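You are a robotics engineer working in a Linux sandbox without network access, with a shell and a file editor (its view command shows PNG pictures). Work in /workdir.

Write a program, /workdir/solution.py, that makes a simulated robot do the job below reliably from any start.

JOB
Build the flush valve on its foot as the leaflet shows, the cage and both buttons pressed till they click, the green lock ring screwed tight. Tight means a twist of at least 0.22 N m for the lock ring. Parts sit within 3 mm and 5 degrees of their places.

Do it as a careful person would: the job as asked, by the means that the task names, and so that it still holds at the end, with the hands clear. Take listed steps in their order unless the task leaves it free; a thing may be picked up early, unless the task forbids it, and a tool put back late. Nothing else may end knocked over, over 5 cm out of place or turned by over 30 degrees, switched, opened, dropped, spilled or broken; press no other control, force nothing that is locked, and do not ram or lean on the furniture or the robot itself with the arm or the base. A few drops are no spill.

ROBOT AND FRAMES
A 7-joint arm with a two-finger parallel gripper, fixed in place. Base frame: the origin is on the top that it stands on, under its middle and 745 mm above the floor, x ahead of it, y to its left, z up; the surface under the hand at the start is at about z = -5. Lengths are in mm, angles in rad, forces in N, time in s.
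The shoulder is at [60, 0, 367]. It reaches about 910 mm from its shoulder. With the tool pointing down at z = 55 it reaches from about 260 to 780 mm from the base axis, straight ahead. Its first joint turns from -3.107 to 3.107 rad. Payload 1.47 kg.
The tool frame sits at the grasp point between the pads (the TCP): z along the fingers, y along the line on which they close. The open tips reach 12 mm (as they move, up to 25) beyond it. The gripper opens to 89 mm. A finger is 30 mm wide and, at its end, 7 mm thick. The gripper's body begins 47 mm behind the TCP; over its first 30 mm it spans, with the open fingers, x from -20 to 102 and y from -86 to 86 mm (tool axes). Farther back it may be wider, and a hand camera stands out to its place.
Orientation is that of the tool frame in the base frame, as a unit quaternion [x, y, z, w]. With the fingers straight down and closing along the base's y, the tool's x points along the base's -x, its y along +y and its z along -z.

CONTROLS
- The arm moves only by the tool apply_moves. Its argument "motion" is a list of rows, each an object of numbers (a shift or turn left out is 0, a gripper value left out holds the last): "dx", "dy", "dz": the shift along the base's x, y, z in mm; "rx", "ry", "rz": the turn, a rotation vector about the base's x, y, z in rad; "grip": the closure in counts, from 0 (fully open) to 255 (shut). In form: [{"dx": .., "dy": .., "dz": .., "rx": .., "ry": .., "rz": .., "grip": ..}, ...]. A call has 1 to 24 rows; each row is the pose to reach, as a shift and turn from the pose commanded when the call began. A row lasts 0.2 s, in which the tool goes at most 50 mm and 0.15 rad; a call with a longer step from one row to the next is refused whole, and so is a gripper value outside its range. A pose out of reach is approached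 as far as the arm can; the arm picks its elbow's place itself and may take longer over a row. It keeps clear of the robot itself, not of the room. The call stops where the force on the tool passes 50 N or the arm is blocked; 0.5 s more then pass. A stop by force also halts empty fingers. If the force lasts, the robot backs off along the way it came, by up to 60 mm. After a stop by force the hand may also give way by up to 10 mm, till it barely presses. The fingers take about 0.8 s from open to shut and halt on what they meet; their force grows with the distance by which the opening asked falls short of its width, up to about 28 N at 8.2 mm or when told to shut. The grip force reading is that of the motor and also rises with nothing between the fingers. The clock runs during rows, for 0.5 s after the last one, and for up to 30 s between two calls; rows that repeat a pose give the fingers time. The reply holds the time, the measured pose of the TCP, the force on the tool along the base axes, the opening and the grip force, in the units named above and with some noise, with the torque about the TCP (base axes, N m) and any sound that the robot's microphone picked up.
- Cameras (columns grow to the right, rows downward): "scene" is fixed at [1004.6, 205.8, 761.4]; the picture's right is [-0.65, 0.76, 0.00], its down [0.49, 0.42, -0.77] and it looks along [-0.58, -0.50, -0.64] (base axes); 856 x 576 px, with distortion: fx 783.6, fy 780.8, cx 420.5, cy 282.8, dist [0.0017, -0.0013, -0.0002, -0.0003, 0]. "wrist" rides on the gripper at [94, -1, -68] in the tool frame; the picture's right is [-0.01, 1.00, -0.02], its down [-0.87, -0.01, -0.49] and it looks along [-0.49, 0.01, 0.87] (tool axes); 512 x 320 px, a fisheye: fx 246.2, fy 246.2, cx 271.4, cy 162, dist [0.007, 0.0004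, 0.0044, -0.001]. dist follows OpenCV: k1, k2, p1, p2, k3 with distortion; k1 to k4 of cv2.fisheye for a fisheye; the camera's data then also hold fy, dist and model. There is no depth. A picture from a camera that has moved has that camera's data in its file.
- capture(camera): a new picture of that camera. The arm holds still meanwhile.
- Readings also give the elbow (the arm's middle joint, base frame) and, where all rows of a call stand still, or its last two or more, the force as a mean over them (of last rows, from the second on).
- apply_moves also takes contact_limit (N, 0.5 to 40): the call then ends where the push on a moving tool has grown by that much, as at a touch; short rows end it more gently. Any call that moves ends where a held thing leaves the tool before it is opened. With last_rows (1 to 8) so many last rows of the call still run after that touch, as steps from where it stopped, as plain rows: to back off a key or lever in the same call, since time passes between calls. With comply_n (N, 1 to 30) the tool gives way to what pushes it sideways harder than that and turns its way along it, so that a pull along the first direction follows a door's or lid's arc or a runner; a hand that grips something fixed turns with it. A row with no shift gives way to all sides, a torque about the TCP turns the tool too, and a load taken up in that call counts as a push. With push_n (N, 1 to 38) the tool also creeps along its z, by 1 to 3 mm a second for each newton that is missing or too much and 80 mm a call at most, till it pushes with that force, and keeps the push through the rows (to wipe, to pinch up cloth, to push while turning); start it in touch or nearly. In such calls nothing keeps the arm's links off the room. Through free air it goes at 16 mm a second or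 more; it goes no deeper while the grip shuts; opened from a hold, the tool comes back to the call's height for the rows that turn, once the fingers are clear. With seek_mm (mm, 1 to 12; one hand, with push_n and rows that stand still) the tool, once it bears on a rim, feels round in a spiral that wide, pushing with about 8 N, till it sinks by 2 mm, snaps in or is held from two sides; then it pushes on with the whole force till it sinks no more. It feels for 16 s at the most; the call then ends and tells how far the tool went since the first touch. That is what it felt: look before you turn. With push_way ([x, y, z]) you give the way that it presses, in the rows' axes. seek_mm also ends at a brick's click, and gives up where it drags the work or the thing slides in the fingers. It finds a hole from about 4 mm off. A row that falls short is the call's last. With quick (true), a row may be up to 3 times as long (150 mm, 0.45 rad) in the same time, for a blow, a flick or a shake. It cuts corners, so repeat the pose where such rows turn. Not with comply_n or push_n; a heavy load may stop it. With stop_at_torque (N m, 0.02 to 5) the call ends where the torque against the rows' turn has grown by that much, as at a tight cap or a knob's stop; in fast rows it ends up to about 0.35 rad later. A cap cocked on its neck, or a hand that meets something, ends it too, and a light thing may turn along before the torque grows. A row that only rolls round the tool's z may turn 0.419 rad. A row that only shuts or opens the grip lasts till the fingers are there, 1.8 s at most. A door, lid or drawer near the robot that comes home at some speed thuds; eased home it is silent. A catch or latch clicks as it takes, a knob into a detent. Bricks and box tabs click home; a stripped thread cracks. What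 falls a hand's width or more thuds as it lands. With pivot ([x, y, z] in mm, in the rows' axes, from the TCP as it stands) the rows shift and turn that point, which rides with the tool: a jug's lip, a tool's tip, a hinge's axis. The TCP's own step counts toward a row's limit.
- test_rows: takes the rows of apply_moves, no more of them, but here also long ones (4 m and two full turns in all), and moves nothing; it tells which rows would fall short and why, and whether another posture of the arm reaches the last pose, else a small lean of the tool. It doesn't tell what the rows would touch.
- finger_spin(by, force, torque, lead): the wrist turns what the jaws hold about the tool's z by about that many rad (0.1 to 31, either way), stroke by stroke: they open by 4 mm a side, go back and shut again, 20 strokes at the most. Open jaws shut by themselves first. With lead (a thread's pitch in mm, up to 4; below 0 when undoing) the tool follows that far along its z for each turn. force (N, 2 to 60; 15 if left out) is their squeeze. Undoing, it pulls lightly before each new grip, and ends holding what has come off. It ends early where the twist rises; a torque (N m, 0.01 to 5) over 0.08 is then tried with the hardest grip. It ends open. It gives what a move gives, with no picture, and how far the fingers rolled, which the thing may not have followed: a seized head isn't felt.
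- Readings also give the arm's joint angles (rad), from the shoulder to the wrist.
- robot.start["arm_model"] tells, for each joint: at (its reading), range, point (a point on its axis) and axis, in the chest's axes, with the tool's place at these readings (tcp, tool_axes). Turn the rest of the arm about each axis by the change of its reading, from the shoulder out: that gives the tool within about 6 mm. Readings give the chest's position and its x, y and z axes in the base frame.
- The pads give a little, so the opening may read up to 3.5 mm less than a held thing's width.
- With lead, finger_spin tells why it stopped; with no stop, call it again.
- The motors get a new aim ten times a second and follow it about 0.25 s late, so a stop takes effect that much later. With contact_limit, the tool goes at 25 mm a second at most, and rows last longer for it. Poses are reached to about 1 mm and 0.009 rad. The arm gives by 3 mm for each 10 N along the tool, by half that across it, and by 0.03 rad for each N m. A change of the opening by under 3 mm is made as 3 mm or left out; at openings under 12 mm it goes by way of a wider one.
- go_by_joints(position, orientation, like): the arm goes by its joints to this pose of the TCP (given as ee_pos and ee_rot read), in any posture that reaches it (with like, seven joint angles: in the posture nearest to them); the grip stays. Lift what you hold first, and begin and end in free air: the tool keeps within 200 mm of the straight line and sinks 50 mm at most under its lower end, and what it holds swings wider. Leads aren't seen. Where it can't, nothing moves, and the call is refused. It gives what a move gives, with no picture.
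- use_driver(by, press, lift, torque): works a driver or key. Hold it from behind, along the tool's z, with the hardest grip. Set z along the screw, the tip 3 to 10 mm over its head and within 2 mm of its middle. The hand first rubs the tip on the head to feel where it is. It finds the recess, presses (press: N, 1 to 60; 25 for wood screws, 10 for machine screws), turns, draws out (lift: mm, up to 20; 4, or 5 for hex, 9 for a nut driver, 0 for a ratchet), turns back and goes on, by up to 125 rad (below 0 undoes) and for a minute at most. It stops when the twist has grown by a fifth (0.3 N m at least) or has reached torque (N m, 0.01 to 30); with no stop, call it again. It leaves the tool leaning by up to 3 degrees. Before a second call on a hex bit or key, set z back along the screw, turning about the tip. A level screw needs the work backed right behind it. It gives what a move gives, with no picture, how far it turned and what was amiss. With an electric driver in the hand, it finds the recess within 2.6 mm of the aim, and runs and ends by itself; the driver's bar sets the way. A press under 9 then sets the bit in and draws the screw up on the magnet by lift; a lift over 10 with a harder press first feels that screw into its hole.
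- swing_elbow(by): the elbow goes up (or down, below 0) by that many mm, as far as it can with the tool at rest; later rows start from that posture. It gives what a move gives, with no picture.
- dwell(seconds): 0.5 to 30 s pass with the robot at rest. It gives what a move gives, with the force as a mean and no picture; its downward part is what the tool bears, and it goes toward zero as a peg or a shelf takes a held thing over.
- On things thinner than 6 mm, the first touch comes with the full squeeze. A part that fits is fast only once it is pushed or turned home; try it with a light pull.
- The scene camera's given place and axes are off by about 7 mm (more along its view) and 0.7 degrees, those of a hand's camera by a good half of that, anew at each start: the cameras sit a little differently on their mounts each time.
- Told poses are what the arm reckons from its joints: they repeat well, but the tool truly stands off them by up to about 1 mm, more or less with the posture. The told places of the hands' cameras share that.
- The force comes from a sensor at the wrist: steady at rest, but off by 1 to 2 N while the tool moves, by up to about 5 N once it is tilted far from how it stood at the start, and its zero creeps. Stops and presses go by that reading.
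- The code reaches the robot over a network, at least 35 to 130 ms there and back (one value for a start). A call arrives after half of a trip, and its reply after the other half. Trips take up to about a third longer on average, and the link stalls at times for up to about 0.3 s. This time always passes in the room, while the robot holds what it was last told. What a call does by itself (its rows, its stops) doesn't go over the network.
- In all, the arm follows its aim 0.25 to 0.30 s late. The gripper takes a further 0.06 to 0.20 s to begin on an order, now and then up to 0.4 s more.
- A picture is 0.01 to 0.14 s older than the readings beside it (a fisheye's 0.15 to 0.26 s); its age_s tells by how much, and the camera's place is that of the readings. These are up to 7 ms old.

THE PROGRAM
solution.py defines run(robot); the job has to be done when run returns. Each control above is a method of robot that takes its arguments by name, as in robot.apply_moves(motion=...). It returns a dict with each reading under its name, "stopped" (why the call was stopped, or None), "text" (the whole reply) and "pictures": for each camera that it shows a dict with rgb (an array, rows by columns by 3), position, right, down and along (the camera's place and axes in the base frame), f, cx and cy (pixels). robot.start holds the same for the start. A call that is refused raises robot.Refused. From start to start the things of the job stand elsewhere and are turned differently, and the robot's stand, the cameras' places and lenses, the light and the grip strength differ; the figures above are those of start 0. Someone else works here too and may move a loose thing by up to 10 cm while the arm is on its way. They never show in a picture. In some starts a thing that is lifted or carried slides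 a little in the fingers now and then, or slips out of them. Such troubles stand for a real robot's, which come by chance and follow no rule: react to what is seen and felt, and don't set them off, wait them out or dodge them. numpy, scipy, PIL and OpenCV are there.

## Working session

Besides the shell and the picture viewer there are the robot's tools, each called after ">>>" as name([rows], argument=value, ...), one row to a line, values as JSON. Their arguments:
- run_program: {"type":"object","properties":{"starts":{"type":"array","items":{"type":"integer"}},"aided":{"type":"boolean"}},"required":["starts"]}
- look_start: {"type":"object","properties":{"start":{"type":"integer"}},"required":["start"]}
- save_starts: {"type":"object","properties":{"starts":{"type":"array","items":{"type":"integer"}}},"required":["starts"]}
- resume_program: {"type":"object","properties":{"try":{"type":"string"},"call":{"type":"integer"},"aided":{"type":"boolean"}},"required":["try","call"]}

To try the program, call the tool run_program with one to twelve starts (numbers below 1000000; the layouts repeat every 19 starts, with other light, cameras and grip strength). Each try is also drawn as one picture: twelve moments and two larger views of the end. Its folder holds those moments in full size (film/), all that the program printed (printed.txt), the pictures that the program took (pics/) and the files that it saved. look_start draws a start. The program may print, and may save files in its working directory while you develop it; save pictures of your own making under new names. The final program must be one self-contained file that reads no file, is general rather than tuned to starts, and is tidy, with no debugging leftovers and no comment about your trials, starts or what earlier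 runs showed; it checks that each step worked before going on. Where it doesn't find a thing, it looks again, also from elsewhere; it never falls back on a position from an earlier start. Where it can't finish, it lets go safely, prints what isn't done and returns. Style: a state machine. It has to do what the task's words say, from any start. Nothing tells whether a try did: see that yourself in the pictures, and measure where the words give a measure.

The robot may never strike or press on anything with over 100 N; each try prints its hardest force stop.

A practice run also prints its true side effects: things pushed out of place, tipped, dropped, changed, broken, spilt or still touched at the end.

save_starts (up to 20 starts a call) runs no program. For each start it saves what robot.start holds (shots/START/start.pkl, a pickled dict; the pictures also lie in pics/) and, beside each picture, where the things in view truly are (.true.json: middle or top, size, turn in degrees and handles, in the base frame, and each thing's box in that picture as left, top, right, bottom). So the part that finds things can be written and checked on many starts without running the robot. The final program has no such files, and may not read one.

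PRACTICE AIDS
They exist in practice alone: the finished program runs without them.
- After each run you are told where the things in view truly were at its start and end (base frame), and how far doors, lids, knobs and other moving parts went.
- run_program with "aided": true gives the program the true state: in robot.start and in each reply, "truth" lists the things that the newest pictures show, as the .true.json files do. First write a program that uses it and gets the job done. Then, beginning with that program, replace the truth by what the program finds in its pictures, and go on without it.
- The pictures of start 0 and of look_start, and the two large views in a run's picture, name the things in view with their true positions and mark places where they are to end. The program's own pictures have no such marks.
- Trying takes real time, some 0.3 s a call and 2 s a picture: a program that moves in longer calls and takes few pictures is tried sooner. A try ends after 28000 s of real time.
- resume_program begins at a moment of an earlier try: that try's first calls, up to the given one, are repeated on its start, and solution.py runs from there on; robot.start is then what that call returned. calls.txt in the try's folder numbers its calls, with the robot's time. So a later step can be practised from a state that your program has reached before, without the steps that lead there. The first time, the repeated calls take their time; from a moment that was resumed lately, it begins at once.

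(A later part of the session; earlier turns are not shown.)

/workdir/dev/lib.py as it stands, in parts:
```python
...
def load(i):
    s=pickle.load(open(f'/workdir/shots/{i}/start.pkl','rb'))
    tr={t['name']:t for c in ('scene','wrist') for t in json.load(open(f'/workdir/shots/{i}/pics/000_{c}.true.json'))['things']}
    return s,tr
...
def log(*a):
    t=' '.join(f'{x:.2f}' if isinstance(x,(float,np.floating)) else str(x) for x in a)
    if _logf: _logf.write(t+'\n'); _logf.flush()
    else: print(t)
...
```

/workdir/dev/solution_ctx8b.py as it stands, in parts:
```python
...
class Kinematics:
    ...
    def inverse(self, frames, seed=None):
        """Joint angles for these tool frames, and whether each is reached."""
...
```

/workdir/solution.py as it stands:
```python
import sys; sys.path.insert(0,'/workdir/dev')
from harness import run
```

```bash
cd /workdir && n=$(grep -n "TROUBLE.*fell short" runs/080_start10352/log.txt | head -1 | cut -d: -f1); sed -n "$((n-24)),$((n+36))p" runs/080_start10352/log.txt | grep -v "^track s" | cut -c1-330; cat > dev/t_x.py <<'E'
from lib import *
R=sys.argv[1]; K=Kinematics(load(0)[0])
for g in sorted(glob.glob(f'/workdir/runs/{R}/snap/*.pkl'),key=lambda g:int(g.split('/')[-1][:-4])):
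    n=int(g.split('/')[-1][:-4])
    if int(sys.argv[2])<=n<=int(sys.argv[3]):
        d=pickle.load(open(g,'rb')); print(n,d['state'],d['arm']['joints'],K.inverse(d['arm']['tool'])[0][0])
E
./py t_x.py 080_start10352 150 215
```

```text
== approach ['button bracket'] call 164 cpu 67
grasp button bracket mount 54 cost 5.54 8.50 play 18 z [-0.  0. -1.] x [ 0.59 -0.81 -0.  ]
way 191.80 spare 0.19 24.66 q [-1.55 -0.03  0.    3.05  0.    0.13 -0.61]
   # 165 apply {'n': 20} 337.50 [115.2, -271.1, 102.6] F [-0.2, -0.6, -0.1] o 48.00 
   # 166 apply {'n': 8} 339.70 [64.5, -239.2, 84.7] F [-0.2, -0.5, 0.0] o 48.00 
   # 167 apply {'n': 1, 'grip': 49} 340.90 [64.5, -239.1, 84.6] F [-0.3, -0.3, -0.1] o 72.20 mean force: [-0.36, -0.49, -0.11]
   view 168 wrist
track w button bracket share 1.00 was 0.91 score 0.91 at [  78.83 -244.64    1.6 ] up 1.00 moved 5.39
grasp button bracket mount 54 cost 4.26 7.22 play 18 z [-0.  0. -1.] x [ 0.6 -0.8 -0. ]
== pick ['button bracket'] call 168 cpu 69
   # 169 apply {'n': 2} 343.00 [68.8, -236.3, 84.4] F [0.0, -0.6, 0.0] o 72.20 
   # 170 apply {'n': 1, 'grip': 49} 343.80 [68.8, -236.5, 84.5] F [-0.1, -0.9, -0.1] o 72.20 mean force: [-0.06, -0.73, -0.03]
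   # 171 apply {'contact_limit': 6, 'n': 16} 347.60 [69.4, -236.9, 30.4] F [-0.3, -0.9, 0.0] o 72.20 
   # 172 apply {'contact_limit': 6, 'n': 6} 349.40 [69.0, -236.7, 15.0] F [0.2, 0.0, 0.0] o 72.20 
   view 173 wrist
last look 0.81 0.81
   # 174 apply {'n': 1, 'grip': 255} 351.20 [68.8, -236.7, 15.2] F [0.1, 0.2, 0.4] o 53.40 mean force: [0.12, -0.02, 0.35]
picked 53.40 [ 0.15  0.   23.6 ] [ 0. -0. -1.]
   # 175 apply {'n': 7} 353.90 [69.1, -236.7, 85.7] F [-0.4, -0.6, -0.5] o 53.40 
== carry ['button bracket'] call 175 cpu 69
way 221.53 spare 1.72 20.78 q [-0.79 -0.03  0.    2.57  0.    0.6  -2.21]
   # 176 apply {'n': 20} 357.80 [162.4, -274.1, 221.1] F [-0.1, -0.9, -0.5] o 53.40 out of reach, approached as far as the arm can: row 16 (row 16: joint 6, 7 at its end (1 is at the shoulder); short by 9.0 mm and 0.087 rad)
TROUBLE carry ['button bracket'] the arm fell short 
== recover ['button bracket'] call 176 cpu 69
   # 177 dwell {'seconds': 1.5} 359.90 [162.1, -274.1, 221.2] F [-0.2, -0.8, -0.2] o 53.40 mean force: [-0.17, -0.88, -0.43]
   # 178 apply {'n': 5} 361.60 [162.6, -273.8, 235.8] F [-0.2, -0.5, -0.6] o 53.40 
== carry ['button bracket'] call 178 cpu 69
way 235.80 spare 5.78 20.78 q [-0.79 -0.03  0.    2.57  0.    0.6  -2.21]
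   # 179 apply {'n': 16} 362.40 [162.5, -273.7, 235.7] F [-0.1, -0.4, -0.3] o 53.40 out of reach, approached as far as the arm can: row 1 (row 1: joint 6, 7 at its end (1 is at the shoulder); short by 4.0 mm and 0.035 rad)
TROUBLE carry ['button bracket'] the arm fell short 
== recover ['button bracket'] call 179 cpu 69
   # 180 dwell {'seconds': 1.5} 364.50 [162.6, -273.7, 235.7] F [-0.2, -0.4, -0.5] o 53.40 mean force: [-0.09, -0.34, -0.49]
   # 181 apply {'n': 5} 366.20 [163.5, -271.8, 249.9] F [-0.1, -0.7, -0.5] o 53.40 
== carry ['button bracket'] call 181 cpu 69
way 249.90 spare 23.71 60.00 q [-0.65  0.64  0.    2.01  0.    0.49 -0.77]
   # 182 apply {'n': 19} 367.70 [214.6, -302.3, 240.7] F [-0.5, -0.1, -0.1] o 53.40 out of reach, approached as far as the arm can: row 4 (row 4: joint 6, 7 at its end (1 is at the shoulder); short by 13.0 mm and 0.017 rad)
TROUBLE carry ['button bracket'] the arm fell short 
== recover ['button bracket'] call 182 cpu 69
   # 183 dwell {'seconds': 1.5} 369.70 [214.3, -302.1, 240.7] F [-0.5, -0.2, 0.0] o 53.40 mean force: [-0.43, -0.05, -0.06]
   # 184 apply {'n': 5} 371.50 [215.2, -300.4, 255.4] F [-0.4, -0.5, -0.5] o 53.40 
== carry ['button bracket'] call 184 cpu 69
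way 255.40 spare 27.87 60.00 q [-0.65  0.64  0.    2.01  0.    0.49 -0.77]
   # 185 apply {'n': 17} 372.90 [266.8, -321.8, 235.7] F [-0.3, -0.6, -0.5] o 53.40 out of reach, approached as far as the arm can: row 4 (row 4: joint 6, 7 at its end (1 is at the shoulder); short by 12.0 mm and 0.017 rad)
TROUBLE carry ['button bracket'] the arm fell short 
== recover ['button bracket'] call 185 cpu 69
   # 186 dwell {'seconds': 1.5} 375.00 [266.8, -321.8, 236.0] F [-0.3, -0.7, -0.2] o 53.40 mean force: [-0.4, -0.76, -0.37]
   # 187 apply {'contact_limit': 3, 'n': 24} 380.40 [266.9, -321.5, 145.3] F [-0.1, -0.2, 0.0] o 53.40 
   # 188 apply {'contact_limit': 3, 'n': 24} 385.80 [266.7, -321.9, 54.7] F [0.0, -0.6, -0.2] o 53.40 
   # 189 apply {'contact_limit': 3, 'n': 18} 387.80 [266.6, -321.8, 37.9] F [-0.5, -0.7, -0.2] o 53.00 stopped in row 7: TOUCH
   # 190 apply {'n': 1, 'grip': 72} 389.00 [266.7, -321.8, 37.9] F [-0.3, -0.8, -0.2] o 63.60 mean force: [-0.38, -0.69, -0.19]
   # 191 apply {'n': 6} 390.80 [266.7, -321.4, 107.9] F [0.1, -0.4, -0.4] o 63.60 
   view 192 wrist
track w lock ring share 0.99 was 0.96 score 0.96 at [ 189.52 -289.2     3.5 ] up 1.00 moved 2.98
found w button bracket 0.68 [ 277.72 -322.24   20.35] 0.98
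== locate ['button bracket'] call 192 cpu 72
   view 193 scene
153 insert [-0.56 -0.21 -0.23  2.5  -0.06  0.85 -2.5 ] [-0.79 -0.2  -0.    2.5  -0.    0.85 -2.55]
155 press [-0.55  0.13 -0.23  2.59  0.07  0.43 -2.6 ] [-0.79  0.12 -0.    2.59 -0.    0.42 -2.54]
160 verify [-0.55  0.13 -0.23  2.6   0.07  0.41 -2.6 ] [-0.79  0.13  0.    2.6   0.    0.41 -2.55]
163 locate [-0.55 -0.08 -0.25  2.56 -0.04  0.67 -2.52] [-0.79 -0.08 -0.    2.56 -0.    0.66 -2.55]
164 approach [-0.55 -0.08 -0.25  2.56 -0.04  0.67 -2.52] [-0.79 -0.08 -0.    2.56 -0.    0.66 -2.55]
168 pick [-1.05 -0.04 -0.54  3.05 -0.09  0.13 -0.56] [-1.54 -0.03 -0.    3.05  0.05  0.12 -0.65]
175 carry [-2.42  0.47  1.14  2.69  2.06 -0.48 -2.51] [-1.53 -0.04 -0.    3.06  0.01  0.13 -0.61]
176 recover [-2.35  1.45  1.86  2.48  1.87 -1.66 -3.06] [-1.21 -0.46 -0.    2.8  -0.01  0.79 -1.27]
178 carry [-2.35  1.42  1.9   2.46  1.92 -1.66 -3.06] [-1.21 -0.49 -0.    2.78 -0.01  0.85 -1.27]
179 recover [-2.35  1.42  1.9   2.46  1.92 -1.66 -3.06] [-1.21 -0.49 -0.    2.78 -0.01  0.85 -1.27]
181 carry [-2.35  1.39  1.93  2.44  1.96 -1.66 -3.06] [-1.2  -0.53 -0.    2.76 -0.01  0.91 -1.26]
182 recover [-2.16  1.38  1.84  2.26  1.88 -1.65 -3.07] [-1.1  -0.32 -0.    2.63 -0.    0.82 -1.16]
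184 carry [-2.16  1.34  1.87  2.25  1.92 -1.65 -3.06] [-1.09 -0.36 -0.    2.62 -0.01  0.87 -1.14]
185 recover [-1.98  1.38  1.78  2.09  1.83 -1.65 -3.06] [-1.   -0.17 -0.    2.51 -0.01  0.78 -1.05]
192 locate [-1.96  1.33  1.43  2.16  1.68 -1.32 -3.04] [-1.    0.19 -0.    2.58 -0.02  0.35 -1.05]
193 inspect [-1.96  1.33  1.43  2.16  1.68 -1.32 -3.04] [-1.    0.19 -0.    2.58 -0.02  0.35 -1.05]
195 approach [-2.01  1.21  1.5   2.21  1.83 -1.31 -2.29] [-0.99  0.01 -0.    2.63 -0.01  0.5  -0.29]
198 pick [-2.04  1.16  1.3   2.06  1.98 -1.03 -0.98] [-1.1   0.25  0.02  2.51  0.42  0.44  0.85]
205 carry [-2.04  1.18  1.3   2.02  2.   -1.04 -1.03] [-1.11  0.26  0.02  2.49  0.43  0.48  0.83]
208 insert [-1.78  1.18  1.52  2.14  1.88 -1.32 -1.93] [-0.79 -0.01 -0.    2.57  0.    0.58  0.11]
209 verify [-1.75  1.23  1.41  2.16  1.78 -1.25 -1.9 ] [-0.79  0.14  0.    2.59  0.01  0.42  0.1 ]
212 locate [-1.8   1.13  1.55  2.12  1.95 -1.33 -1.97] [-0.79 -0.07  0.    2.56  0.01  0.65  0.11]
215 approach [-0.77 -0.48 -0.01  2.31 -0.01  1.31  0.01] [-0.79 -0.48 -0.    2.31 -0.    1.31 -0.  ]
```

```bash
cd /workdir; cat > dev/t_flip.py <<'E'
from lib import *
K=Kinematics(load(0)[0]); picks=[]
for f in sorted(glob.glob('/workdir/runs/0[4-9]*/log.txt')):
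    R=f.split('/')[-2]; prev=None
    S=[(int(g.split('/')[-1][:-4]),pickle.load(open(g,'rb'))) for g in glob.glob(f'/workdir/runs/{R}/snap/*.pkl')]; S.sort(key=first)
    S=[s for s in S if s[1]['job'].get('calibrated')]
    if not S: continue
    C=K.inverse([d['arm']['tool'] for n,d in S])[0]
    for (n,d),c in zip(S,C):
        q=d['arm']['joints']; dev=abs(q-c)[[2,4]]
        if prev and dev.max()>1.3 and prev[2].max()<=1.3: print(R[:14],n,prev[1]['state'],'->',d['state'],d['job']['to_do'][0][:12],'dev',prev[2].round(1),dev.round(1),'J2456',prev[3][[1,3,4,5]].round(1),c[[1,3,4,5]].round(1))
        if prev and prev[1]['state']=='pick' and d['state']=='carry':
            g=K.inverse(d['job']['grasp'][0])[0][0]; picks.append((max(g[3],c[3]),g[5],c[5],prev[2][1],dev[1]))
        prev=(n,d,dev,c)
P=np.array(picks); print(len(P)); 
for lo,hi in((-9,0),(0,.1),(.1,.2),(.2,.3),(.3,.4),(.4,9)):
    m=(P[:,1]>=lo)&(P[:,1]<hi); print(lo,hi,m.sum(),np.sort(P[m,4])[-4:])
print(P[P[:,1]<0.05].round(2))
E
./py t_flip.py
```

```text
046_start15 41 set_down -> locate valve seal dev [0.4 0.7] [0.4 2.3] J2456 [ 1.   2.3 -0.8 -0.6] [ 0.5  2.2 -2.3  0.2]
046_start15 168 approach -> pick lock ring dev [0.9 0.1] [1.6 0.3] J2456 [0.1 2.4 0.  0.7] [-0.   2.9  0.   0.3]
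046_start33 142 carry -> insert button brack dev [0.9 0.2] [1.4 0.7] J2456 [-0.   3.   0.   0.2] [-0.1  2.7  0.   0.6]
046_start33 161 insert -> take_ring lock ring dev [1.3 0.6] [1.5 0.5] J2456 [-0.1  2.6  0.   0.6] [-0.   2.7  0.   0.5]
046_start35 139 insert -> press valve cage dev [1.2 0.7] [1.8 1. ] J2456 [-0.3  2.5 -0.   0.9] [ 0.1  2.6 -0.   0.4]
046_start35 184 carry -> insert button brack dev [0.9 0.8] [2.4 0.1] J2456 [ 0.2  2.7 -0.   0.3] [-0.1  2.6  0.   0.6]
048_start13 83 approach -> pick valve seal dev [0.4 0.2] [2.  1.5] J2456 [-0.2  2.9  0.   0.4] [-0.1  3.1  0.2 -0.2]
048_start13 106 recover -> locate valve seal dev [0.1 0.1] [1.9 2.3] J2456 [0.4 2.7 2.6 0.2] [-0.1  3.2 -0.1 -0.3]
049_start44 322 carry -> set_down valve cage dev [0.8 0.4] [1.7 0.5] J2456 [-0.3  2.6  0.   0.9] [0.  2.7 0.  0.4]
049_start54 324 approach -> pick valve cage dev [0.8 0.4] [1.3 0.6] J2456 [-0.2  2.7  0.   0.7] [-0.1  2.6  0.   0.7]
053_start44 199 approach -> pick half flush b dev [0.3 0.1] [0.6 2. ] J2456 [-0.2  2.7  0.   0.7] [ 0.3  2.8  0.2 -0.3]
055_start2 343 recover -> locate lock ring dev [1.1 0.2] [1.3 0. ] J2456 [0.1 2.7 0.3 1.1] [-0.   2.6  0.2  1.3]
056_start23 202 approach -> pick button brack dev [0.3 0.6] [0.9 1.7] J2456 [ 1.   1.4 -0.1  0.4] [ 1.2  1.1 -1.3  0.5]
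060_start300 247 carry -> insert valve cage dev [0.6 0.3] [1.4 0.9] J2456 [-0.3  2.9  0.   0.6] [-0.1  2.4 -0.   0.8]
060_start301 138 pick -> carry button brack dev [0.6 0.2] [1.2 2. ] J2456 [-0.1  3.   0.   0.1] [-0.1  3.1  0.   0.1]
060_start303 85 approach -> pick valve cage dev [0.1 0. ] [2.1 1.8] J2456 [-0.1  2.7 -0.   0.5] [0.1 2.9 1.7 0.7]
060_start309 100 recover -> locate overflow tub dev [0.8 1.3] [0.9 1.3] J2456 [1.2 0.9 0.9 0.6] [1.  1.2 1.  0.6]
072_start7706 715 carry -> set_down half flush b dev [0.3 0.5] [0.2 2.3] J2456 [1.  1.3 0.1 0.3] [ 0.7  2.1 -1.7 -0.1]
077_start8705 109 approach -> pick valve cage dev [1.  0.4] [2.2 0.6] J2456 [0.3 2.5 0.7 1.1] [-0.3  2.9  0.   0.6]
077_start8806 124 insert -> press valve cage dev [1.2 0.8] [1.7 1.1] J2456 [-0.3  2.6  0.   0.9] [0.1 2.7 0.  0.4]
077_start8806 154 approach -> pick lock ring dev [1.  0.3] [2.  0.7] J2456 [-0.2  2.6 -0.   0.7] [0.1 2.8 0.  0.3]
077_start9210 142 insert -> verify button brack dev [1.3 0.4] [2.  0.5] J2456 [-0.1  2.7 -0.   0.6] [ 0.1  2.7 -0.   0.4]
077_start9210 177 screw -> press_cage_again lock ring dev [1.1 0. ] [1.6 0.3] J2456 [-0.   2.7 -0.   0.5] [-0.   2.7  0.   0.5]
077_start9210 222 carry -> insert half flush b dev [1.  0.4] [1.4 1.3] J2456 [0.5 2.3 1.  0.6] [ 0.1  2.6 -1.   1.2]
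077_start9210 274 touch_button -> press full flush b dev [1.1 0.7] [1.8 1.1] J2456 [ 0.5  2.2 -0.6  1.5] [-0.2  2.7 -0.   0.6]
080_start10352 175 pick -> carry button brack dev [0.5 0.1] [1.1 2.1] J2456 [-0.   3.   0.1  0.1] [-0.   3.1  0.   0.1]
727
-9 0 59 [1.36 1.9  2.02 2.05]
0 0.1 29 [0.63 0.69 0.84 1.03]
0.1 0.2 30 [0.43 0.53 0.58 0.63]
0.2 0.3 92 [0.66 0.69 0.83 2.08]
0.3 0.4 73 [0.9  0.91 0.91 1.57]
0.4 9 444 [1.11 1.66 1.8  1.84]
[[ 2.91 -0.06  0.25  0.3   0.06]
 [ 2.77  0.02  0.28  0.17  0.16]
 [ 2.81 -0.66 -0.53  0.3   0.3 ]
 [ 3.   -0.16  0.17  0.14  0.25]
 [ 2.71  0.02  0.25  0.84  0.84]
 [ 2.89 -0.06  0.24  0.1   0.48]
 [ 2.65 -1.03 -1.05  0.04  0.04]
 [ 2.67 -1.03 -1.04  0.01  0.04]
 [ 2.65 -1.03 -1.05  0.05  0.04]
 [ 2.66 -0.98 -1.    0.28  0.27]
 [ 2.75  0.03  0.26  0.35  0.33]
 [ 2.83 -0.04  0.22  0.1   0.11]
 [ 2.96 -0.1   0.22  0.03  0.05]
 [ 2.84 -0.08  0.19  0.3   0.34]
 [ 2.8  -0.49 -0.32  2.03  1.9 ]
 [ 2.57 -0.32 -0.18  0.46  0.58]
 [ 2.91 -0.12  0.18  0.05  0.03]
 [ 2.89 -0.06  0.24  0.    0.01]
 [ 2.89 -0.09  0.21  0.04  0.04]
 [ 2.71 -0.73 -0.67  0.34  0.26]
 [ 2.65 -1.03 -1.04  0.04  0.06]
 [ 2.95 -0.16  0.16  0.05  0.04]
 [ 1.84 -0.14  0.02  0.16  0.19]
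 [ 2.75  0.03  0.27  0.07  0.05]
 [ 2.94 -0.15  0.16  0.15  0.16]
 [ 2.78  0.01  0.26  0.13  0.14]
 [ 2.96 -0.12  0.21  0.05  0.13]
 [ 2.81 -0.01  0.26  0.02  0.02]
 [ 2.85 -0.09  0.19  0.35  0.36]
 [ 2.65  0.05  0.27  1.04  1.03]
 [ 2.91 -0.08  0.21  1.32  1.36]
 [ 3.06 -0.22  0.15  0.23  2.02]
 [ 2.79  0.01  0.27  0.23  0.24]
 [ 2.77  0.02  0.28  0.13  0.13]
 [ 2.81 -0.66 -0.54  0.31  0.32]
 [ 2.46 -0.62  0.23  0.02  0.07]
 [ 2.85 -0.05  0.23  0.06  0.05]
 [ 2.71  0.04  0.26  0.11  0.11]
 [ 2.72  0.05  0.29  0.02  0.01]
 [ 2.92 -0.09  0.21  0.01  0.01]
 [ 2.52 -0.07  0.15  0.12  0.13]
 [ 2.96 -0.16  0.16  0.02  0.03]
 [ 2.75  0.02  0.27  0.15  0.18]
 [ 2.65 -0.44 -0.01  0.2   0.2 ]
 [ 2.87 -0.07  0.21  0.08  0.11]
 [ 2.65 -0.44 -0.03  0.28  0.25]
 [ 2.4  -0.26  0.01  1.17  1.17]
 [ 2.86 -0.07  0.2   0.19  0.25]
 [ 2.68 -0.66  0.19  0.18  0.19]
 [ 2.67 -0.54 -0.43  0.13  0.25]
 [ 2.9  -0.1   0.18  0.05  0.04]
 [ 2.71 -0.74 -0.68  0.23  0.08]
 [ 2.9  -0.09  0.22  0.01  0.  ]
 [ 2.85 -0.01  0.27  0.02  0.01]
 [ 2.92 -0.11  0.18  0.12  0.16]
 [ 2.74  0.05  0.29  0.21  0.22]
 [ 3.05 -0.24  0.13  0.16  0.21]
 [ 2.79  0.    0.26  0.22  0.1 ]
 [ 2.36 -0.02  0.16  0.48  0.47]
 [ 2.71 -0.8  -0.75  0.14  0.2 ]
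 [ 2.86 -0.07  0.21  0.11  0.11]
 [ 2.77  0.02  0.28  0.11  0.11]
 [ 2.71 -0.73 -0.67  0.47  0.48]
 [ 3.06 -0.25  0.12  0.03  0.04]
 [ 2.79  0.    0.26  0.05  0.04]
 [ 2.95 -0.12  0.19  0.9   0.73]
 [ 2.78  0.03  0.29  0.68  0.69]
 [ 2.91 -0.06  0.24  0.01  0.01]
 [ 2.96 -0.15  0.17  0.    0.  ]
 [ 2.75  0.03  0.29  0.01  0.01]
 [ 2.87 -0.08  0.2   0.2   0.24]
 [ 2.99 -0.19  0.15  0.    0.05]
 [ 2.92 -0.06  0.24  0.05  0.04]
 [ 2.53 -0.05  0.16  0.15  0.15]
 [ 3.06 -0.24  0.13  0.14  2.05]
 [ 2.79 -0.    0.26  0.09  0.09]]
```

```bash
cd /workdir && ./build && diff solution.py dev/solution_ctx8b.py && wc -l solution.py && cat src/27_body* src/60_plan*
```

```text
1937 solution.py
1937 solution.py
# --------------------------------------------------------- the robot's body

WIDE = 88.9
EYE = np.array([94.0, 0.0, -68.0])
SHOULDER = np.array([60.0, 0.0, 367.0])


def tip_length(opening):
    """How far the finger tips stand beyond the TCP."""
    return float(np.interp(opening, [0, 19, 33, 47, 61, 75, WIDE],
                           [24.8, 25.6, 25.0, 23.5, 21.1, 17.6, 12.4]))


def hand_shape(opening):
    half, tip = opening / 2, tip_length(opening)
    fingers = [Block("black", x, y, z, spin(side)) for side in (0, np.pi) for x, y, z in (
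        ((-16, 16), (half, half + 7), (tip - 42, tip)),
        ((-10, 10), (half + 7, half + 15), (tip - 50, tip - 7)),
        ((-15, 15), (half / 2 + 4, half + 24), (-50, tip - 42)))]
    return Shape(*fingers)


@functools.lru_cache(None)
def hand_balls(opening):
    """Balls (x, y, z, radius in the tool frame) that stand for the fingers and for the rest."""
    half, tip = opening / 2, tip_length(opening)
    finger = [(x, half + 3.5, tip - z, 3.5) for x in (-12.5, -4, 4, 12.5) for z in (3.5, 13, 25, 38)]
    finger += [(x, half + 8, tip - z, 7) for x in (-3, 3) for z in (14, 28, 42)]
    finger += [(0, half + 16, tip - 56, 14), (0, half + 30, tip - 75, 18)]
    finger += [(0, y, -68, 21) for y in (10, 32)]
    rest = [(0, 22, -92, 38), (0, 14, -125, 44), (42, 10, -98, 28), (0, 0, -165, 46),
            (0, 0, -205, 48), (0, 0, -250, 55)]
    finger, rest = (np.r_[balls, np.multiply(balls, (1, -1, 1, 1))] for balls in (finger, rest))
    return finger, np.r_[rest * (-1, 1, 1, 1), [(94, 0, -82, 31), (62, 0, -108, 22)]]


def rod(start, end, radius):
    frame = pose(start, turn_onto(UP, unit(end - start + 1e-3)))
    return Shape(Round("white", radius, -0.8 * radius, norm(end - start) + 0.8 * radius)), frame


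class Kinematics:
    def __init__(self, start):
        model = start["arm_model"]
        chest = np.array(start["chest position"], float)
        self.rest = np.array(model["at"])
        self.low, self.high = np.array(model["range"]).T
        self.points, self.axes = chest + model["point"], unit(model["axis"])
        self.tool = pose(chest + model["tcp"], np.array(model["tool_axes"]).T)
        self.skew = [np.cross(np.eye(3), axis) for axis in self.axes]

    def forward(self, joints):
        """Tool frames, joint points and joint axes for rows of joint angles."""
        joints = np.atleast_2d(joints)
        frames = np.tile(np.eye(4), (len(joints), 1, 1))
        turn, shift, points, axes = frames[:, :3, :3], frames[:, :3, 3], [], []
        for j, skew in enumerate(self.skew):
            points.append(turn @ self.points[j] + shift)
            axes.append(turn @ self.axes[j])
            angle = (joints[:, j] - self.rest[j])[:, None, None]
            turn = turn @ (np.eye(3) + np.sin(angle) * skew + (1 - np.cos(angle)) * (skew @ skew))
            shift = points[-1] - turn @ self.points[j]
        frames[:, :3, :3], frames[:, :3, 3] = turn, shift
        return frames @ self.tool, np.stack(points, 1), np.stack(axes, 1)

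    def inverse(self, frames, seed=None):
        """Joint angles for these tool frames, and whether each is reached."""
        frames = np.reshape(frames, (-1, 4, 4))
        joints = np.zeros((len(frames), 7)) + ([0, 0.2, 0, 1.9, 0, 1.1, 0] if seed is None else seed)
        if seed is None:
            joints[:, 0] = heading((frames[:, :3, 3] - 200 * frames[:, :3, 2] - SHOULDER).T)
            local = self.forward(joints)[0][:, :3, :2].transpose(0, 2, 1) @ frames[:, :3, :2]
            joints[:, 6] = np.arctan2(local[:, 1, 0] - local[:, 0, 1], local[:, 0, 0] + local[:, 1, 1])
        ease = np.array([1, 1, 0.3, 1, 1, 1, 1])
        busy = np.ones(len(frames), bool)
        for _ in range(40):
            tools, points, axes = self.forward(joints[busy])
            miss = np.c_[(frames[busy, :3, 3] - tools[:, :3, 3]) / 300,
                         rotvec(frames[busy, :3, :3] @ tools[:, :3, :3].transpose(0, 2, 1))]
            slopes = np.dstack([np.cross(axes, tools[:, None, :3, 3] - points) / 300, axes])
            slopes *= ease[:, None]
            damped = slopes.transpose(0, 2, 1) @ slopes + 1e-3 * np.eye(6)
            step = ease * (slopes @ np.linalg.solve(damped, miss[..., None]))[..., 0]
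            joints[busy] += step / np.maximum(1, abs(step).max(1, keepdims=True) / 0.4)
            joints[:, 6] = wrap(joints[:, 6])
            joints[:, :6] = joints[:, :6].clip(self.low[:6], self.high[:6])
            busy[busy] = norm(miss, axis=1) > 5e-4
            if not busy.any():
                break
        return joints, ~busy

    @staticmethod
    def strain(joints):
        """How awkward each posture is: near a joint's end, folded up or stretched out."""
        return (8 * ramp(abs(joints[:, 6]), 2.3, 2.95) ** 3 + 99 * (abs(joints[:, 6]) > 2.92)
                + 3 * ramp(-joints[:, 3], -0.85, -0.45) ** 2 + 8 * ramp(joints[:, 3], 2.8, 3.15) ** 2
                + 3 * ramp(abs(joints[:, 4]), 0.9, 2.6) ** 2 + 3 * ramp(joints[:, 5], 2.0, 2.9) ** 2)

    def balls(self, joints):
        """Balls around the wrist, the forearm and the elbow, and those around the upper arm."""
        _, points, axes = self.forward(joints)
        fore = [points[:, 4] - back * axes[:, 4] for back in range(0, 360, 50)] + [points[:, 3]]
        upper = [points[:, 1] + up * axes[:, 2] for up in range(0, 300, 50)]
        return np.stack(fore, 1), np.stack(upper, 1)

    def silhouette(self, joints):
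        """Generous stand-ins for the arm, to blank it out of the scene picture."""
        (tool,), (p,), (a,) = self.forward(joints)
        hand = Shape(Block("white", (-62, 42), (-60, 60), (-160, -40)),
                     Block("black", (-24, 24), (-95, 95), (-90, 32)),
                     Block("black", (30, 120), (-22, 22), (-130, -55)))
        return [rod(p[1], p[2], 85), rod(p[1] - 45 * a[1], p[1] + 60 * a[1], 75),
                rod(p[3] - 60 * a[3], p[3] + 60 * a[3], 70), rod(p[4] - 300 * a[4], p[4], 70),
                rod(p[5], p[6] - 105 * a[6], 65), rod(p[6] - 105 * a[6], p[6], 52), (hand, tool)]


# ---------------------------------------------------------------- planning

# How a part is held: where on its axis, its width there, and how far the pads reach below that.
HOLDS_STANDING = {
    "valve seal": (10, 17.8, 6.2), "overflow tube": (91, 28, 13), "float": (21, 48, 7),
    "valve cage": (96, 37, 14), "button bracket": (4.5, 54, 3.4), "lock ring": (18, 49, 7),
    "full flush button": (58, 21.8, 7), "half flush button": (58, 15.6, 7)}
HOLDS_LYING = {
    "valve cage": [(60, 58, 16), (99, 37, 10)], "overflow tube": [(70, 28, 12)],
    "float": [(26, 48, 16)], "lock ring": [(23.5, 49, 16)],
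    "full flush button": [(57.6, 21.8, 10.5)], "half flush button": [(57.7, 15.6, 7.8)]}
HOLDS_UPTURNED = {"valve seal": (1.3, 48, 9), "button bracket": (4, 54, 6)}
HOVER = 20
FETCH_COST = 9
TOO_DEAR = 60

# A grasp serves to "mount" a part, to "stand" it up, to "turn" it over, or only to "fetch" it
# to a handier spot.
Grasp = namedtuple("Grasp", "tool width opening use cost place")


def pointing(across, lean):
    """Tool axes that close along across and lean about it."""
    along = rot(across * lean) @ unit(across * across[2] - UP)
    return np.c_[np.cross(across, along), across, along]


def pinch(point, across, lean, width, drop):
    """The tool frame that holds point with the pads' lowest corner drop mm below it."""
    axes, sine, cosine = pointing(across, lean), abs(np.sin(lean)), np.cos(lean)
    aside = max(0, 15 - drop / (sine + cosine)) * ramp(sine, 0, 0.3)
    depth = (drop - (15 - aside) * sine) / cosine
    return pose(point - axes @ [-np.sign(axes[2, 0]) * aside, 0, tip_length(width) - depth], axes)


def standing_grasps(name, place, play):
    height, width, drop = HOLDS_STANDING[name]
    turns, leans = circle(24), np.arange(-4, 5) * 0.2
    if name in KEYED:
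        turns = turns[abs(np.cos(turns)) < (0.55 if name == "button bracket" else 0.75)]
    for turn, lean in itertools.product(turns, leans):
        tool = pinch(height * UP, level(turn), lean, width, drop)
        use = "mount" if abs(lean) <= (0 if name in KEYED else 0.45) else "fetch"
        rib_hidden = name == "valve cage" and tool[0, 0] < 0
        yield Grasp(place @ tool, width, width + play, use, 4 * abs(lean) + 5 * rib_hidden, place)
    if name == "button bracket":
        for turn, lean in itertools.product(circle(2), leans):
            tool = pinch(np.array([44, 0, 16]), level(turn), lean, 16.4, 6.5)
            yield Grasp(place @ tool, 16.4, 16.4 + play, "fetch", 3 + abs(lean), place)


def stretched_grasps(name, place, play):
    """Grasps with the very tips, for a tall part that stands at the end of the arm's reach."""
    top, width = apply(place, (SHAPES[name].high[2] - 4) * UP), HOLDS_STANDING[name][1]
    for flip, aside, depth in itertools.product((1, -1), (5, 10), (0, 2, 4, 6)):
        axes = pointing(flip * level(heading(top - SHOULDER) - np.pi / 2), flip * 0.95)
        tool = pose(top - axes @ [aside * np.sign(axes[2, 0]), 0, tip_length(width) - depth], axes)
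        yield Grasp(tool, width, width + play, "fetch", 16 - depth, place)


def lying_grasps(name, place, play):
    axis = place[:3, 2]
    side, floor = unit(np.cross(UP, axis)), apply(place, SHAPES[name].points)[:, 2].min() + 0.7
    for flip, lean, roll, (rank, (height, width, drop)) in itertools.product(
            (1, -1), np.arange(-7, 8) * 0.125, np.arange(-3, 4) * 0.2, enumerate(HOLDS_LYING[name])):
        point, opening = apply(place, height * UP), width + play
        drop = min(drop, (point[2] - floor - (opening / 2 + 7) * abs(np.sin(roll))) / np.cos(roll))
        if drop > 3:
            tool = pinch(point, flip * rot(axis * roll) @ side, flip * lean, width, drop)
            cost = 1.5 * rank + 4 * abs(roll) + max(0, 7 - drop)
            if lean > 0.2:
                use = "mount" if name in SOCKETS else "stand"
                yield Grasp(tool, width, opening, use, cost + 3 * abs(lean - 0.65), place)
            yield Grasp(tool, width, opening, "fetch", cost + abs(lean), place)


def stem_grasps(place, play):
    """Rough grasps of a lying button by its stem. Fingers that meet it askew turn it square."""
    middle, side = apply(place, 32 * UP), unit(np.cross(UP, place[:3, 2]))
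    for flip, lean, skew in itertools.product(
            (1, -1), np.arange(-4, 5) * 0.22, np.arange(-3, 4) * 0.26):
        tool = pinch(middle, flip * rot(UP * skew) @ side, lean, 8, middle[2] - place[2, 3] + 3)
        yield Grasp(tool, 8, 8 + play + 24 * abs(skew), "fetch", 1 + 6 * skew ** 2 + abs(lean),
                    pose(middle) @ spin(skew) @ pose(-middle) @ place)


def endwise_grasps(name, place, play):
    """Rough grasps from end to end, for a part whose sides cannot be got at."""
    shape, index = SHAPES[name], 0 if name == "button bracket" else 2
    middle, width = apply(place, shape.middle), (shape.high - shape.low)[index]
    drop = min(12, middle[2] - apply(place, shape.points)[:, 2].min() - 1)
    if width + play < WIDE and abs(place[2, index]) < 0.6:
        for turn, lean, aside in itertools.product(circle(2), np.arange(-4, 5) * 0.22, range(-8, 9, 4)):
            tool = pinch(middle, level(heading(place[:3, index]) + turn), lean, width, drop)
            tool = shifted(tool, aside * level(heading(tool[:3, 0])))
            if abs(apply(inv(tool), middle)[0]) < 12:
                yield Grasp(tool, width, width + play, "fetch", 1 + abs(lean) + aside ** 2 / 32, place)


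def upturned_grasps(name, place, play):
    height, width, drop = HOLDS_UPTURNED[name]
    for turn, lean in itertools.product(circle(2 if name in KEYED else 24), np.arange(-12, 13) * 0.1):
        across = place[:3, :3] @ level(np.pi / 2 + turn)
        tool = pinch(apply(place, height * UP), across, lean, width, drop)
        if abs(lean) > 0.3 and abs(across[2]) < 0.15:
            yield Grasp(tool, width, width + play, "turn", 0, place)
        yield Grasp(tool, width, width + play, "fetch", abs(lean) + 3 * abs(across[2]), place)


def grasps(name, place):
    """All ways to take hold of a part that rests at place, with ample and with little play."""
    for play, cost in ((18, 0), (8, 2.5)):
        if upright(place):
            ways = *standing_grasps(name, place, play), *stretched_grasps(name, place, play)
        elif name in HOLDS_UPTURNED:
            ways = upturned_grasps(name, place, play)
        else:
            ways = lying_grasps(name, place, play)
        by_stem = stem_grasps(place, play) if name in SOCKETS and not upright(place) else []
        for grasp in (*ways, *by_stem, *endwise_grasps(name, place, play)):
            yield grasp._replace(cost=grasp.cost + cost)


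def laid(name, grasp):
    """How the part is to meet the table, with its middle over the origin. One that is turned
    over is set on its edge, a little past the point of balance."""
    shape, axes, axis = SHAPES[name], grasp.place[:3, :3], grasp.place[:3, 2]
    if grasp.use == "turn":
        target = rot(1.85 * unit(np.cross(grasp.tool[:3, 2], -UP))) @ -UP
    else:
        rests = [STANDING] if grasp.use == "stand" else LOOKS[name].rests
        rise = min((rest[2, 2] for rest in rests), key=lambda rise: abs(rise - axis[2]))
        target = np.sqrt(1 - min(1, rise ** 2)) * level(heading(axis)) + rise * UP
    axes = turn_onto(axis, target) @ axes
    return pose(-axes @ shape.middle * (1, 1, 0) - (shape.points @ axes[2]).min() * UP, axes)


def backed_off(tools, share=1.0):
    """The tool frames from which these are approached."""
    return pose(15 * UP) @ tools @ pose(-55 * share * UP)


def aloft(angle, lean=0.0):
    """A tool frame high above everything, in that direction from the shoulder."""
    return pose(SHOULDER + (340 + 250 * lean) * level(angle), pointing(level(angle - np.pi / 2), lean))


class Planner:
    """Chooses grasps, places and ways that the arm reaches without touching anything."""

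    def __init__(self, arm, world):
        self.arm, self.world, self.kinematics = arm, world, arm.kinematics
        self.failures = []
        self.set_downs = Counter()

    def gaps(self, tools, joints, opening, left_out=(), load=None, floor=0.0):
        """The least clearance of the arm, the hand and its load (points in the tool frame)."""
        fingers, rest = hand_balls(round(opening))
        if load is not None:
            fingers = np.r_[fingers, np.c_[load, np.zeros(len(load))]]
        hand = np.r_[fingers, rest]
        fore, upper = self.kinematics.balls(joints)
        centres = hand[:, :3] @ tools[:, :3, :3].transpose(0, 2, 1) + tools[:, None, :3, 3]
        body = centres[:, len(fingers):, None]
        folded = np.minimum((norm(body - upper[:, None], axis=3).min(2) - rest[:, 3]).min(1) - 60,
                            norm(body[:, -2] - fore, axis=2).min(1) - 80)
        centres, radii = np.hstack([centres, fore]), np.r_[hand[:, 3], [62] * fore.shape[1]]
        heights = centres[..., 2] - radii - self.world.table
        low = heights[:, :len(fingers)].min(1) - floor
        return np.min([self.world.gap(centres, radii, left_out), folded,
                       (PEDESTAL.distance(np.eye(4), centres) - radii).min(1),
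                       heights[:, len(fingers):].min(1) + 4, np.where(low < -0.3, 4 * low, 60)], 0)

    def prices(self, stages, opening, left_out=(), origin=None):
        """The cost of each of several moves, given as stages of tool frames."""
        joints, strain, least = None, 0, 60
        for tools in stages:
            joints, reached = self.kinematics.inverse(tools, joints)
            strain = np.maximum(strain, self.kinematics.strain(joints) + 100 * ~reached)
            least = np.minimum(least, self.gaps(tools, joints, opening, left_out))
        cost = strain + 4 * ramp(-least, -14, 0) ** 2 + 5 * np.maximum(-least, 0)
        for failed in self.failures:
            cost += 8 * ((norm(stages[0][:, :3, 3] - failed[:3, 3], axis=1) < 20)
                         & (norm(stages[0][:, :3, :3] - failed[:3, :3], axis=(1, 2)) < 0.45))
        origin = self.arm.tool if origin is None else origin
        turned = norm(stages[-1][:, :3, :3] - origin[:3, :3], axis=(1, 2))
        travel = abs(joints - self.kinematics.inverse(origin)[0]).sum(1)
        return cost + 0.15 * travel + ramp(turned, 0.1, 0.25)

    def cheapest(self, tools, opening):
        """The handiest of these tool frames, or None."""
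        cost = self.prices([np.array(tools)], opening)
        return tools[cost.argmin()] if cost.min() < 12 else None

    def goal(self, name, grasp, grip, origin):
        """The cost and the frame of the best place for a part that sits at grip in the tool."""
        if grasp.use == "mount":
            places = [self.world.seat(name) @ spin(a) for a in circle(1 if name in KEYED else 24)]
            extra, rise = 0, SEATS[name].travel + HOVER
        else:
            spots, costs = self.world.free_spots(name, origin[:3, 3])
            places = [pose(spot) @ spin(a) @ laid(name, grasp) for spot in spots for a in circle(12)]
            extra, rise = np.repeat(costs, 12), 45
        tools = np.array(places) @ inv(grip)
        cost = extra + self.prices([tools, pose(rise / 2 * UP) @ tools, pose(rise * UP) @ tools,
                                    backed_off(tools)], grasp.width + 10, [name], origin)
        return cost.min(), places[cost.argmin()]

    def priced(self, name, options):
        """The grasps with the cost of getting at them added, the cheapest first."""
        result = []
        for opening in {grasp.opening for grasp in options}:
            group = [grasp for grasp in options if grasp.opening == opening]
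            tools = np.array([grasp.tool for grasp in group])
            costs = self.prices([tools, backed_off(tools, 0.4), backed_off(tools)], opening, [name])
            for grasp, cost in zip(group, costs):
                shape, place = SHAPES[name], grasp.place
                if cost < TOO_DEAR and name in KEYED:
                    balls = hand_balls(round(grasp.width))[0]
                    depth = balls[:, 3] - shape.distance(place, apply(grasp.tool, balls[:, :3]))
                    cost += 4 * max(0, depth.max() - 0.6)
                if not upright(place) and grasp.use != "fetch":
                    sight = unit(apply(place, shape.middle) - apply(grasp.tool, EYE))
                    cost += 2 * ramp(abs(sight @ place[:3, 2]), 0.85, 0.95)
                result.append(grasp._replace(cost=grasp.cost + cost))
        return sorted(result, key=lambda grasp: grasp.cost)

    def grasp(self, name):
        """The best grasp for bringing this part a step nearer to its seat."""
        def onward(grasp):
            grip = inv(grasp.tool) @ grasp.place
            key = grasp.use, *grip[:3, 2].round(2), *(grip[:3, 0] * (name in KEYED)).round(1)
            if key not in known and len(known) < 40:
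                known[key] = self.goal(name, grasp, grip, grasp.tool)[0]
            return known.get(key, TOO_DEAR)

        options = sorted(grasps(name, self.world.places[name]), key=lambda grasp: grasp.cost)
        direct = [grasp for grasp in options if grasp.use != "fetch"]
        best, lowest, extra, known = None, TOO_DEAR, 0, {}
        for group in (direct, [grasp for grasp in options if grasp.use == "fetch"]):
            for grasp in self.priced(name, [grasp for grasp in group if grasp.cost + extra < lowest]):
                if grasp.cost + extra + 1.5 < lowest and grasp.cost + extra + onward(grasp) < lowest:
                    best, lowest = grasp, grasp.cost + extra + onward(grasp)
            if lowest < FETCH_COST or group is not direct:
                break
            known.clear()
            extra = (FETCH_COST * (1 + min(2, self.set_downs[name, "fetch"]))
                     + min([15, *map(onward, direct[:6])]))
        if best is None:
            raise Trouble(f"no way to take the {name}")
        log("grasp", name, best.use, best.width, "cost", best.cost, lowest, "play", best.opening - best.width, "z", best.tool[:3, 2], "x", best.tool[:3, 0])  #DBG
        return best

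    def way(self, goal, load=None):
        """Tool frames of a clear way to goal. A load is kept low, even at a little less margin."""
        arm, kinematics = self.arm, self.kinematics
        ends, found = (arm.tool, goal), []
        (start, last), reached = kinematics.inverse(ends)
        if not reached[1]:
            raise Trouble("a pose is out of reach")
        if not reached[0] or abs(start[6] - arm.joints[6]) > np.pi:
            start = arm.joints
        routes = [[shifted(end, max(0, height - end[2, 3]) * UP) for end in ends]
                  for height in (0, 110, 160, 210, 260, 320, 400)]
        routes.append([aloft(heading(end[:3, 3] - SHOULDER)) for end in ends])
        for route in routes:
            stops = [start, *kinematics.inverse(route, [start, last])[0], last]
            joints = np.concatenate([np.linspace(a, b, 2 + int(abs(b - a).max() / 0.025))
                                     for a, b in zip(stops, stops[1:])])
            tools = kinematics.forward(joints)[0]
            gaps = self.gaps(tools, joints, arm.opening, load=load, floor=32)
            travel = np.r_[0, np.cumsum(abs(np.diff(joints, axis=0)).max(1))]
            needed = np.minimum(gaps[0] - 2 + 40 * travel, gaps[-1] - 2 + 40 * (travel[-1] - travel))
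            spare = (gaps - np.minimum(needed, 15)).min()
            cost = min(spare, 0) ** 2 + (0 if load is None else tools[:, 2, 3].max() / 7)
            found.append((cost, spare, tools))
            if spare >= 0:
                break
        _, spare, tools = min(found, key=first)
        log("way", tools[:, 2, 3].max(), "spare", spare, gaps[-1], "q", last)  #DBG
        if min(spare, gaps[-1]) < -13:
            raise Trouble("no clear way")
        return [*tools[1:-1], goal]
```

```bash
cd /workdir && cat src/50_arm*
```

```text
# --------------------------------------------------------------------- arm

class Trouble(Exception):
    """A step did not go as it should."""


class Arm:
    """The robot's controls, in frames and millimetres."""

    def __init__(self, robot):
        self.robot, self.kinematics = robot, Kinematics(robot.start)
        self.mounts = {"scene": Mount(), "wrist": Mount()}
        self.clicks = 0         # catches heard to snap, less those heard to pop open
        self.wary = False       # after a collision, all moves are slow and end at a touch
        self.read(robot.start)
        self.aim = self.tool

    def read(self, reply):
        self.tool = pose(reply["ee_pos"], Rotation.from_quat(reply["ee_rot"]).as_matrix())
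        self.joints, self.opening = np.array(reply["joint angles"]), reply["opening"]
        self.force, self.torque = np.array(reply["ft_force"]), np.array(reply["ft_torque"])
        self.stopped = reply["stopped"] or ""
        sounds = " ".join(re.findall("heard:.*", reply["text"]))
        self.clicks = max(0, self.clicks + len(re.findall("snap|click", sounds)) - sounds.count("pop"))

    def call(self, control, **arguments):
        try:
            self.read(getattr(self.robot, control)(**arguments))
        except self.robot.Refused as refusal:
            raise Trouble(f"{control} was refused: {refusal}") from refusal
        self.aim = self.tool
        if "left the tool" in self.stopped:
            raise Trouble("the part slipped out of the fingers")

    def move(self, steps, **options):
        rows = [dict(zip(("dx", "dy", "dz", "rx", "ry", "rz"), step.tolist())) for step in steps]
        self.call("apply_moves", motion=rows, **options)

    def run_rows(self, frames, **options):
        """Rows count from the commanded pose, which is kept track of in aim."""
        self.move([np.r_[(frame - self.aim)[:3, 3], rotvec(frame[:3, :3] @ self.aim[:3, :3].T)]
                   for frame in frames], **options)
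        if not self.stopped and apart(self.tool, frames[-1])[0] < 3:
            self.aim = between(frames[-1], self.tool, 0.3)

    def view(self, camera):
        picture = self.robot.capture(camera=camera)["pictures"][camera]
        if camera == "wrist":
            hiders = [(hand_shape(self.opening), self.tool)]
        else:
            hiders = self.kinematics.silhouette(self.joints)
        return View(picture, self.mounts[camera], hiders + [(PEDESTAL, np.eye(4))])

    def paced(self, frames, pace):
        """Frames along this way, at most pace mm apart, that start and end gently."""
        frames = [self.aim, *frames]
        lengths = [max(np.divide(apart(a, b), (pace, 0.11))) for a, b in zip(frames, frames[1:])]
        marks = np.r_[0, np.cumsum(lengths)] + 1e-6 * np.arange(len(frames))
        count = int(marks[-1]) + (3 if pace * marks[-1] > 8 else 1)
        speeds = np.minimum(np.minimum(np.arange(count), np.arange(count)[::-1]) + 1, 3)
        places = np.interp(marks[-1] * speeds.cumsum() / speeds.sum(), marks, range(len(frames)))
        legs = np.minimum(places.astype(int), len(frames) - 2)
        return [between(frames[i], frames[i + 1], place - i) for i, place in zip(legs, places)]

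    def follow(self, frames, pace=40):
        """Go through free air along these frames."""
        way = self.paced(frames, pace) + [frames[-1]]
        for start in range(0, len(way), 20):
            rows = way[start:start + 20]
            self.run_rows(rows, **({"contact_limit": 15} if self.wary else {}))
            self.wary |= bool(self.stopped)
            if not self.stopped and 2.5 < apart(self.tool, rows[-1])[0] < 15:
                self.run_rows(self.paced(rows[-1:], 10))
            distance, angle = apart(self.tool, rows[-1])
            if self.stopped or distance > 6 or angle > 0.035:
                raise Trouble(self.stopped or "the arm fell short")

    def feel(self, frame, limit, pace=4):
        """Go straight toward frame until something is touched; tells whether it was."""
        for _ in range(8):
            way = self.paced([frame], pace)
            self.run_rows(way[:24], contact_limit=limit)
            if self.stopped or len(way) <= 24:
                break
        return bool(self.stopped)

    def seek(self, force):
        """Feel for the hole under a part that is in touch, push the part in and ease off."""
        self.call("apply_moves", motion=[{}] * 3, push_n=force, push_way=[0, 0, -1], seek_mm=4)
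        if not self.stopped and self.force[2] > 3:
            self.call("apply_moves", motion=[{}] * 8, push_n=2, push_way=[0, 0, -1])

    def press(self, clicks):
        """Press down, harder and harder, until there are that many clicks; then ease off.
        The arm yields outward under a load, so each step also steers it back."""
        start, total = self.tool[:3, 3], np.zeros(3)
        way = -UP - 0.38 * level(heading(start - SHOULDER))
        for _ in range(16):
            if self.clicks >= clicks or self.force[2] > 41 or start[2] - self.tool[2, 3] > 12:
                break
            astray = (self.tool[:3, 3] - start - 0.15 * self.force) * (1, 1, 0)
            step = min(2.8, 0.3 * (45 - self.force[2])) * way - 0.6 * astray
            self.move([step, step])
            log("   press", self.tool[:3, 3] - start, self.force)  #DBG
            if self.stopped:
                return
            total += step
        back = (self.tool[:3, 3] - start) * UP - total
        self.move([share * back for share in (0.3, 0.6, 1, 1)])

    def repose(self, tool):
        """Go to a tool frame in the posture that the planner reckons with."""
        self.call("go_by_joints", position=tool[:3, 3].tolist(),
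                  orientation=Rotation.from_matrix(tool[:3, :3]).as_quat().tolist(),
                  like=self.kinematics.inverse(tool)[0][0].tolist())

    def grip(self, opening):
        counts = np.interp(opening, [0, 8, 18.7, 36.9, 54, 71.8, WIDE], [255, 230, 200, 150, 100, 50, 0])
        aim = self.aim
        self.call("apply_moves", motion=[{"grip": round(counts)}])
        self.aim = self.tool if self.stopped else aim
```

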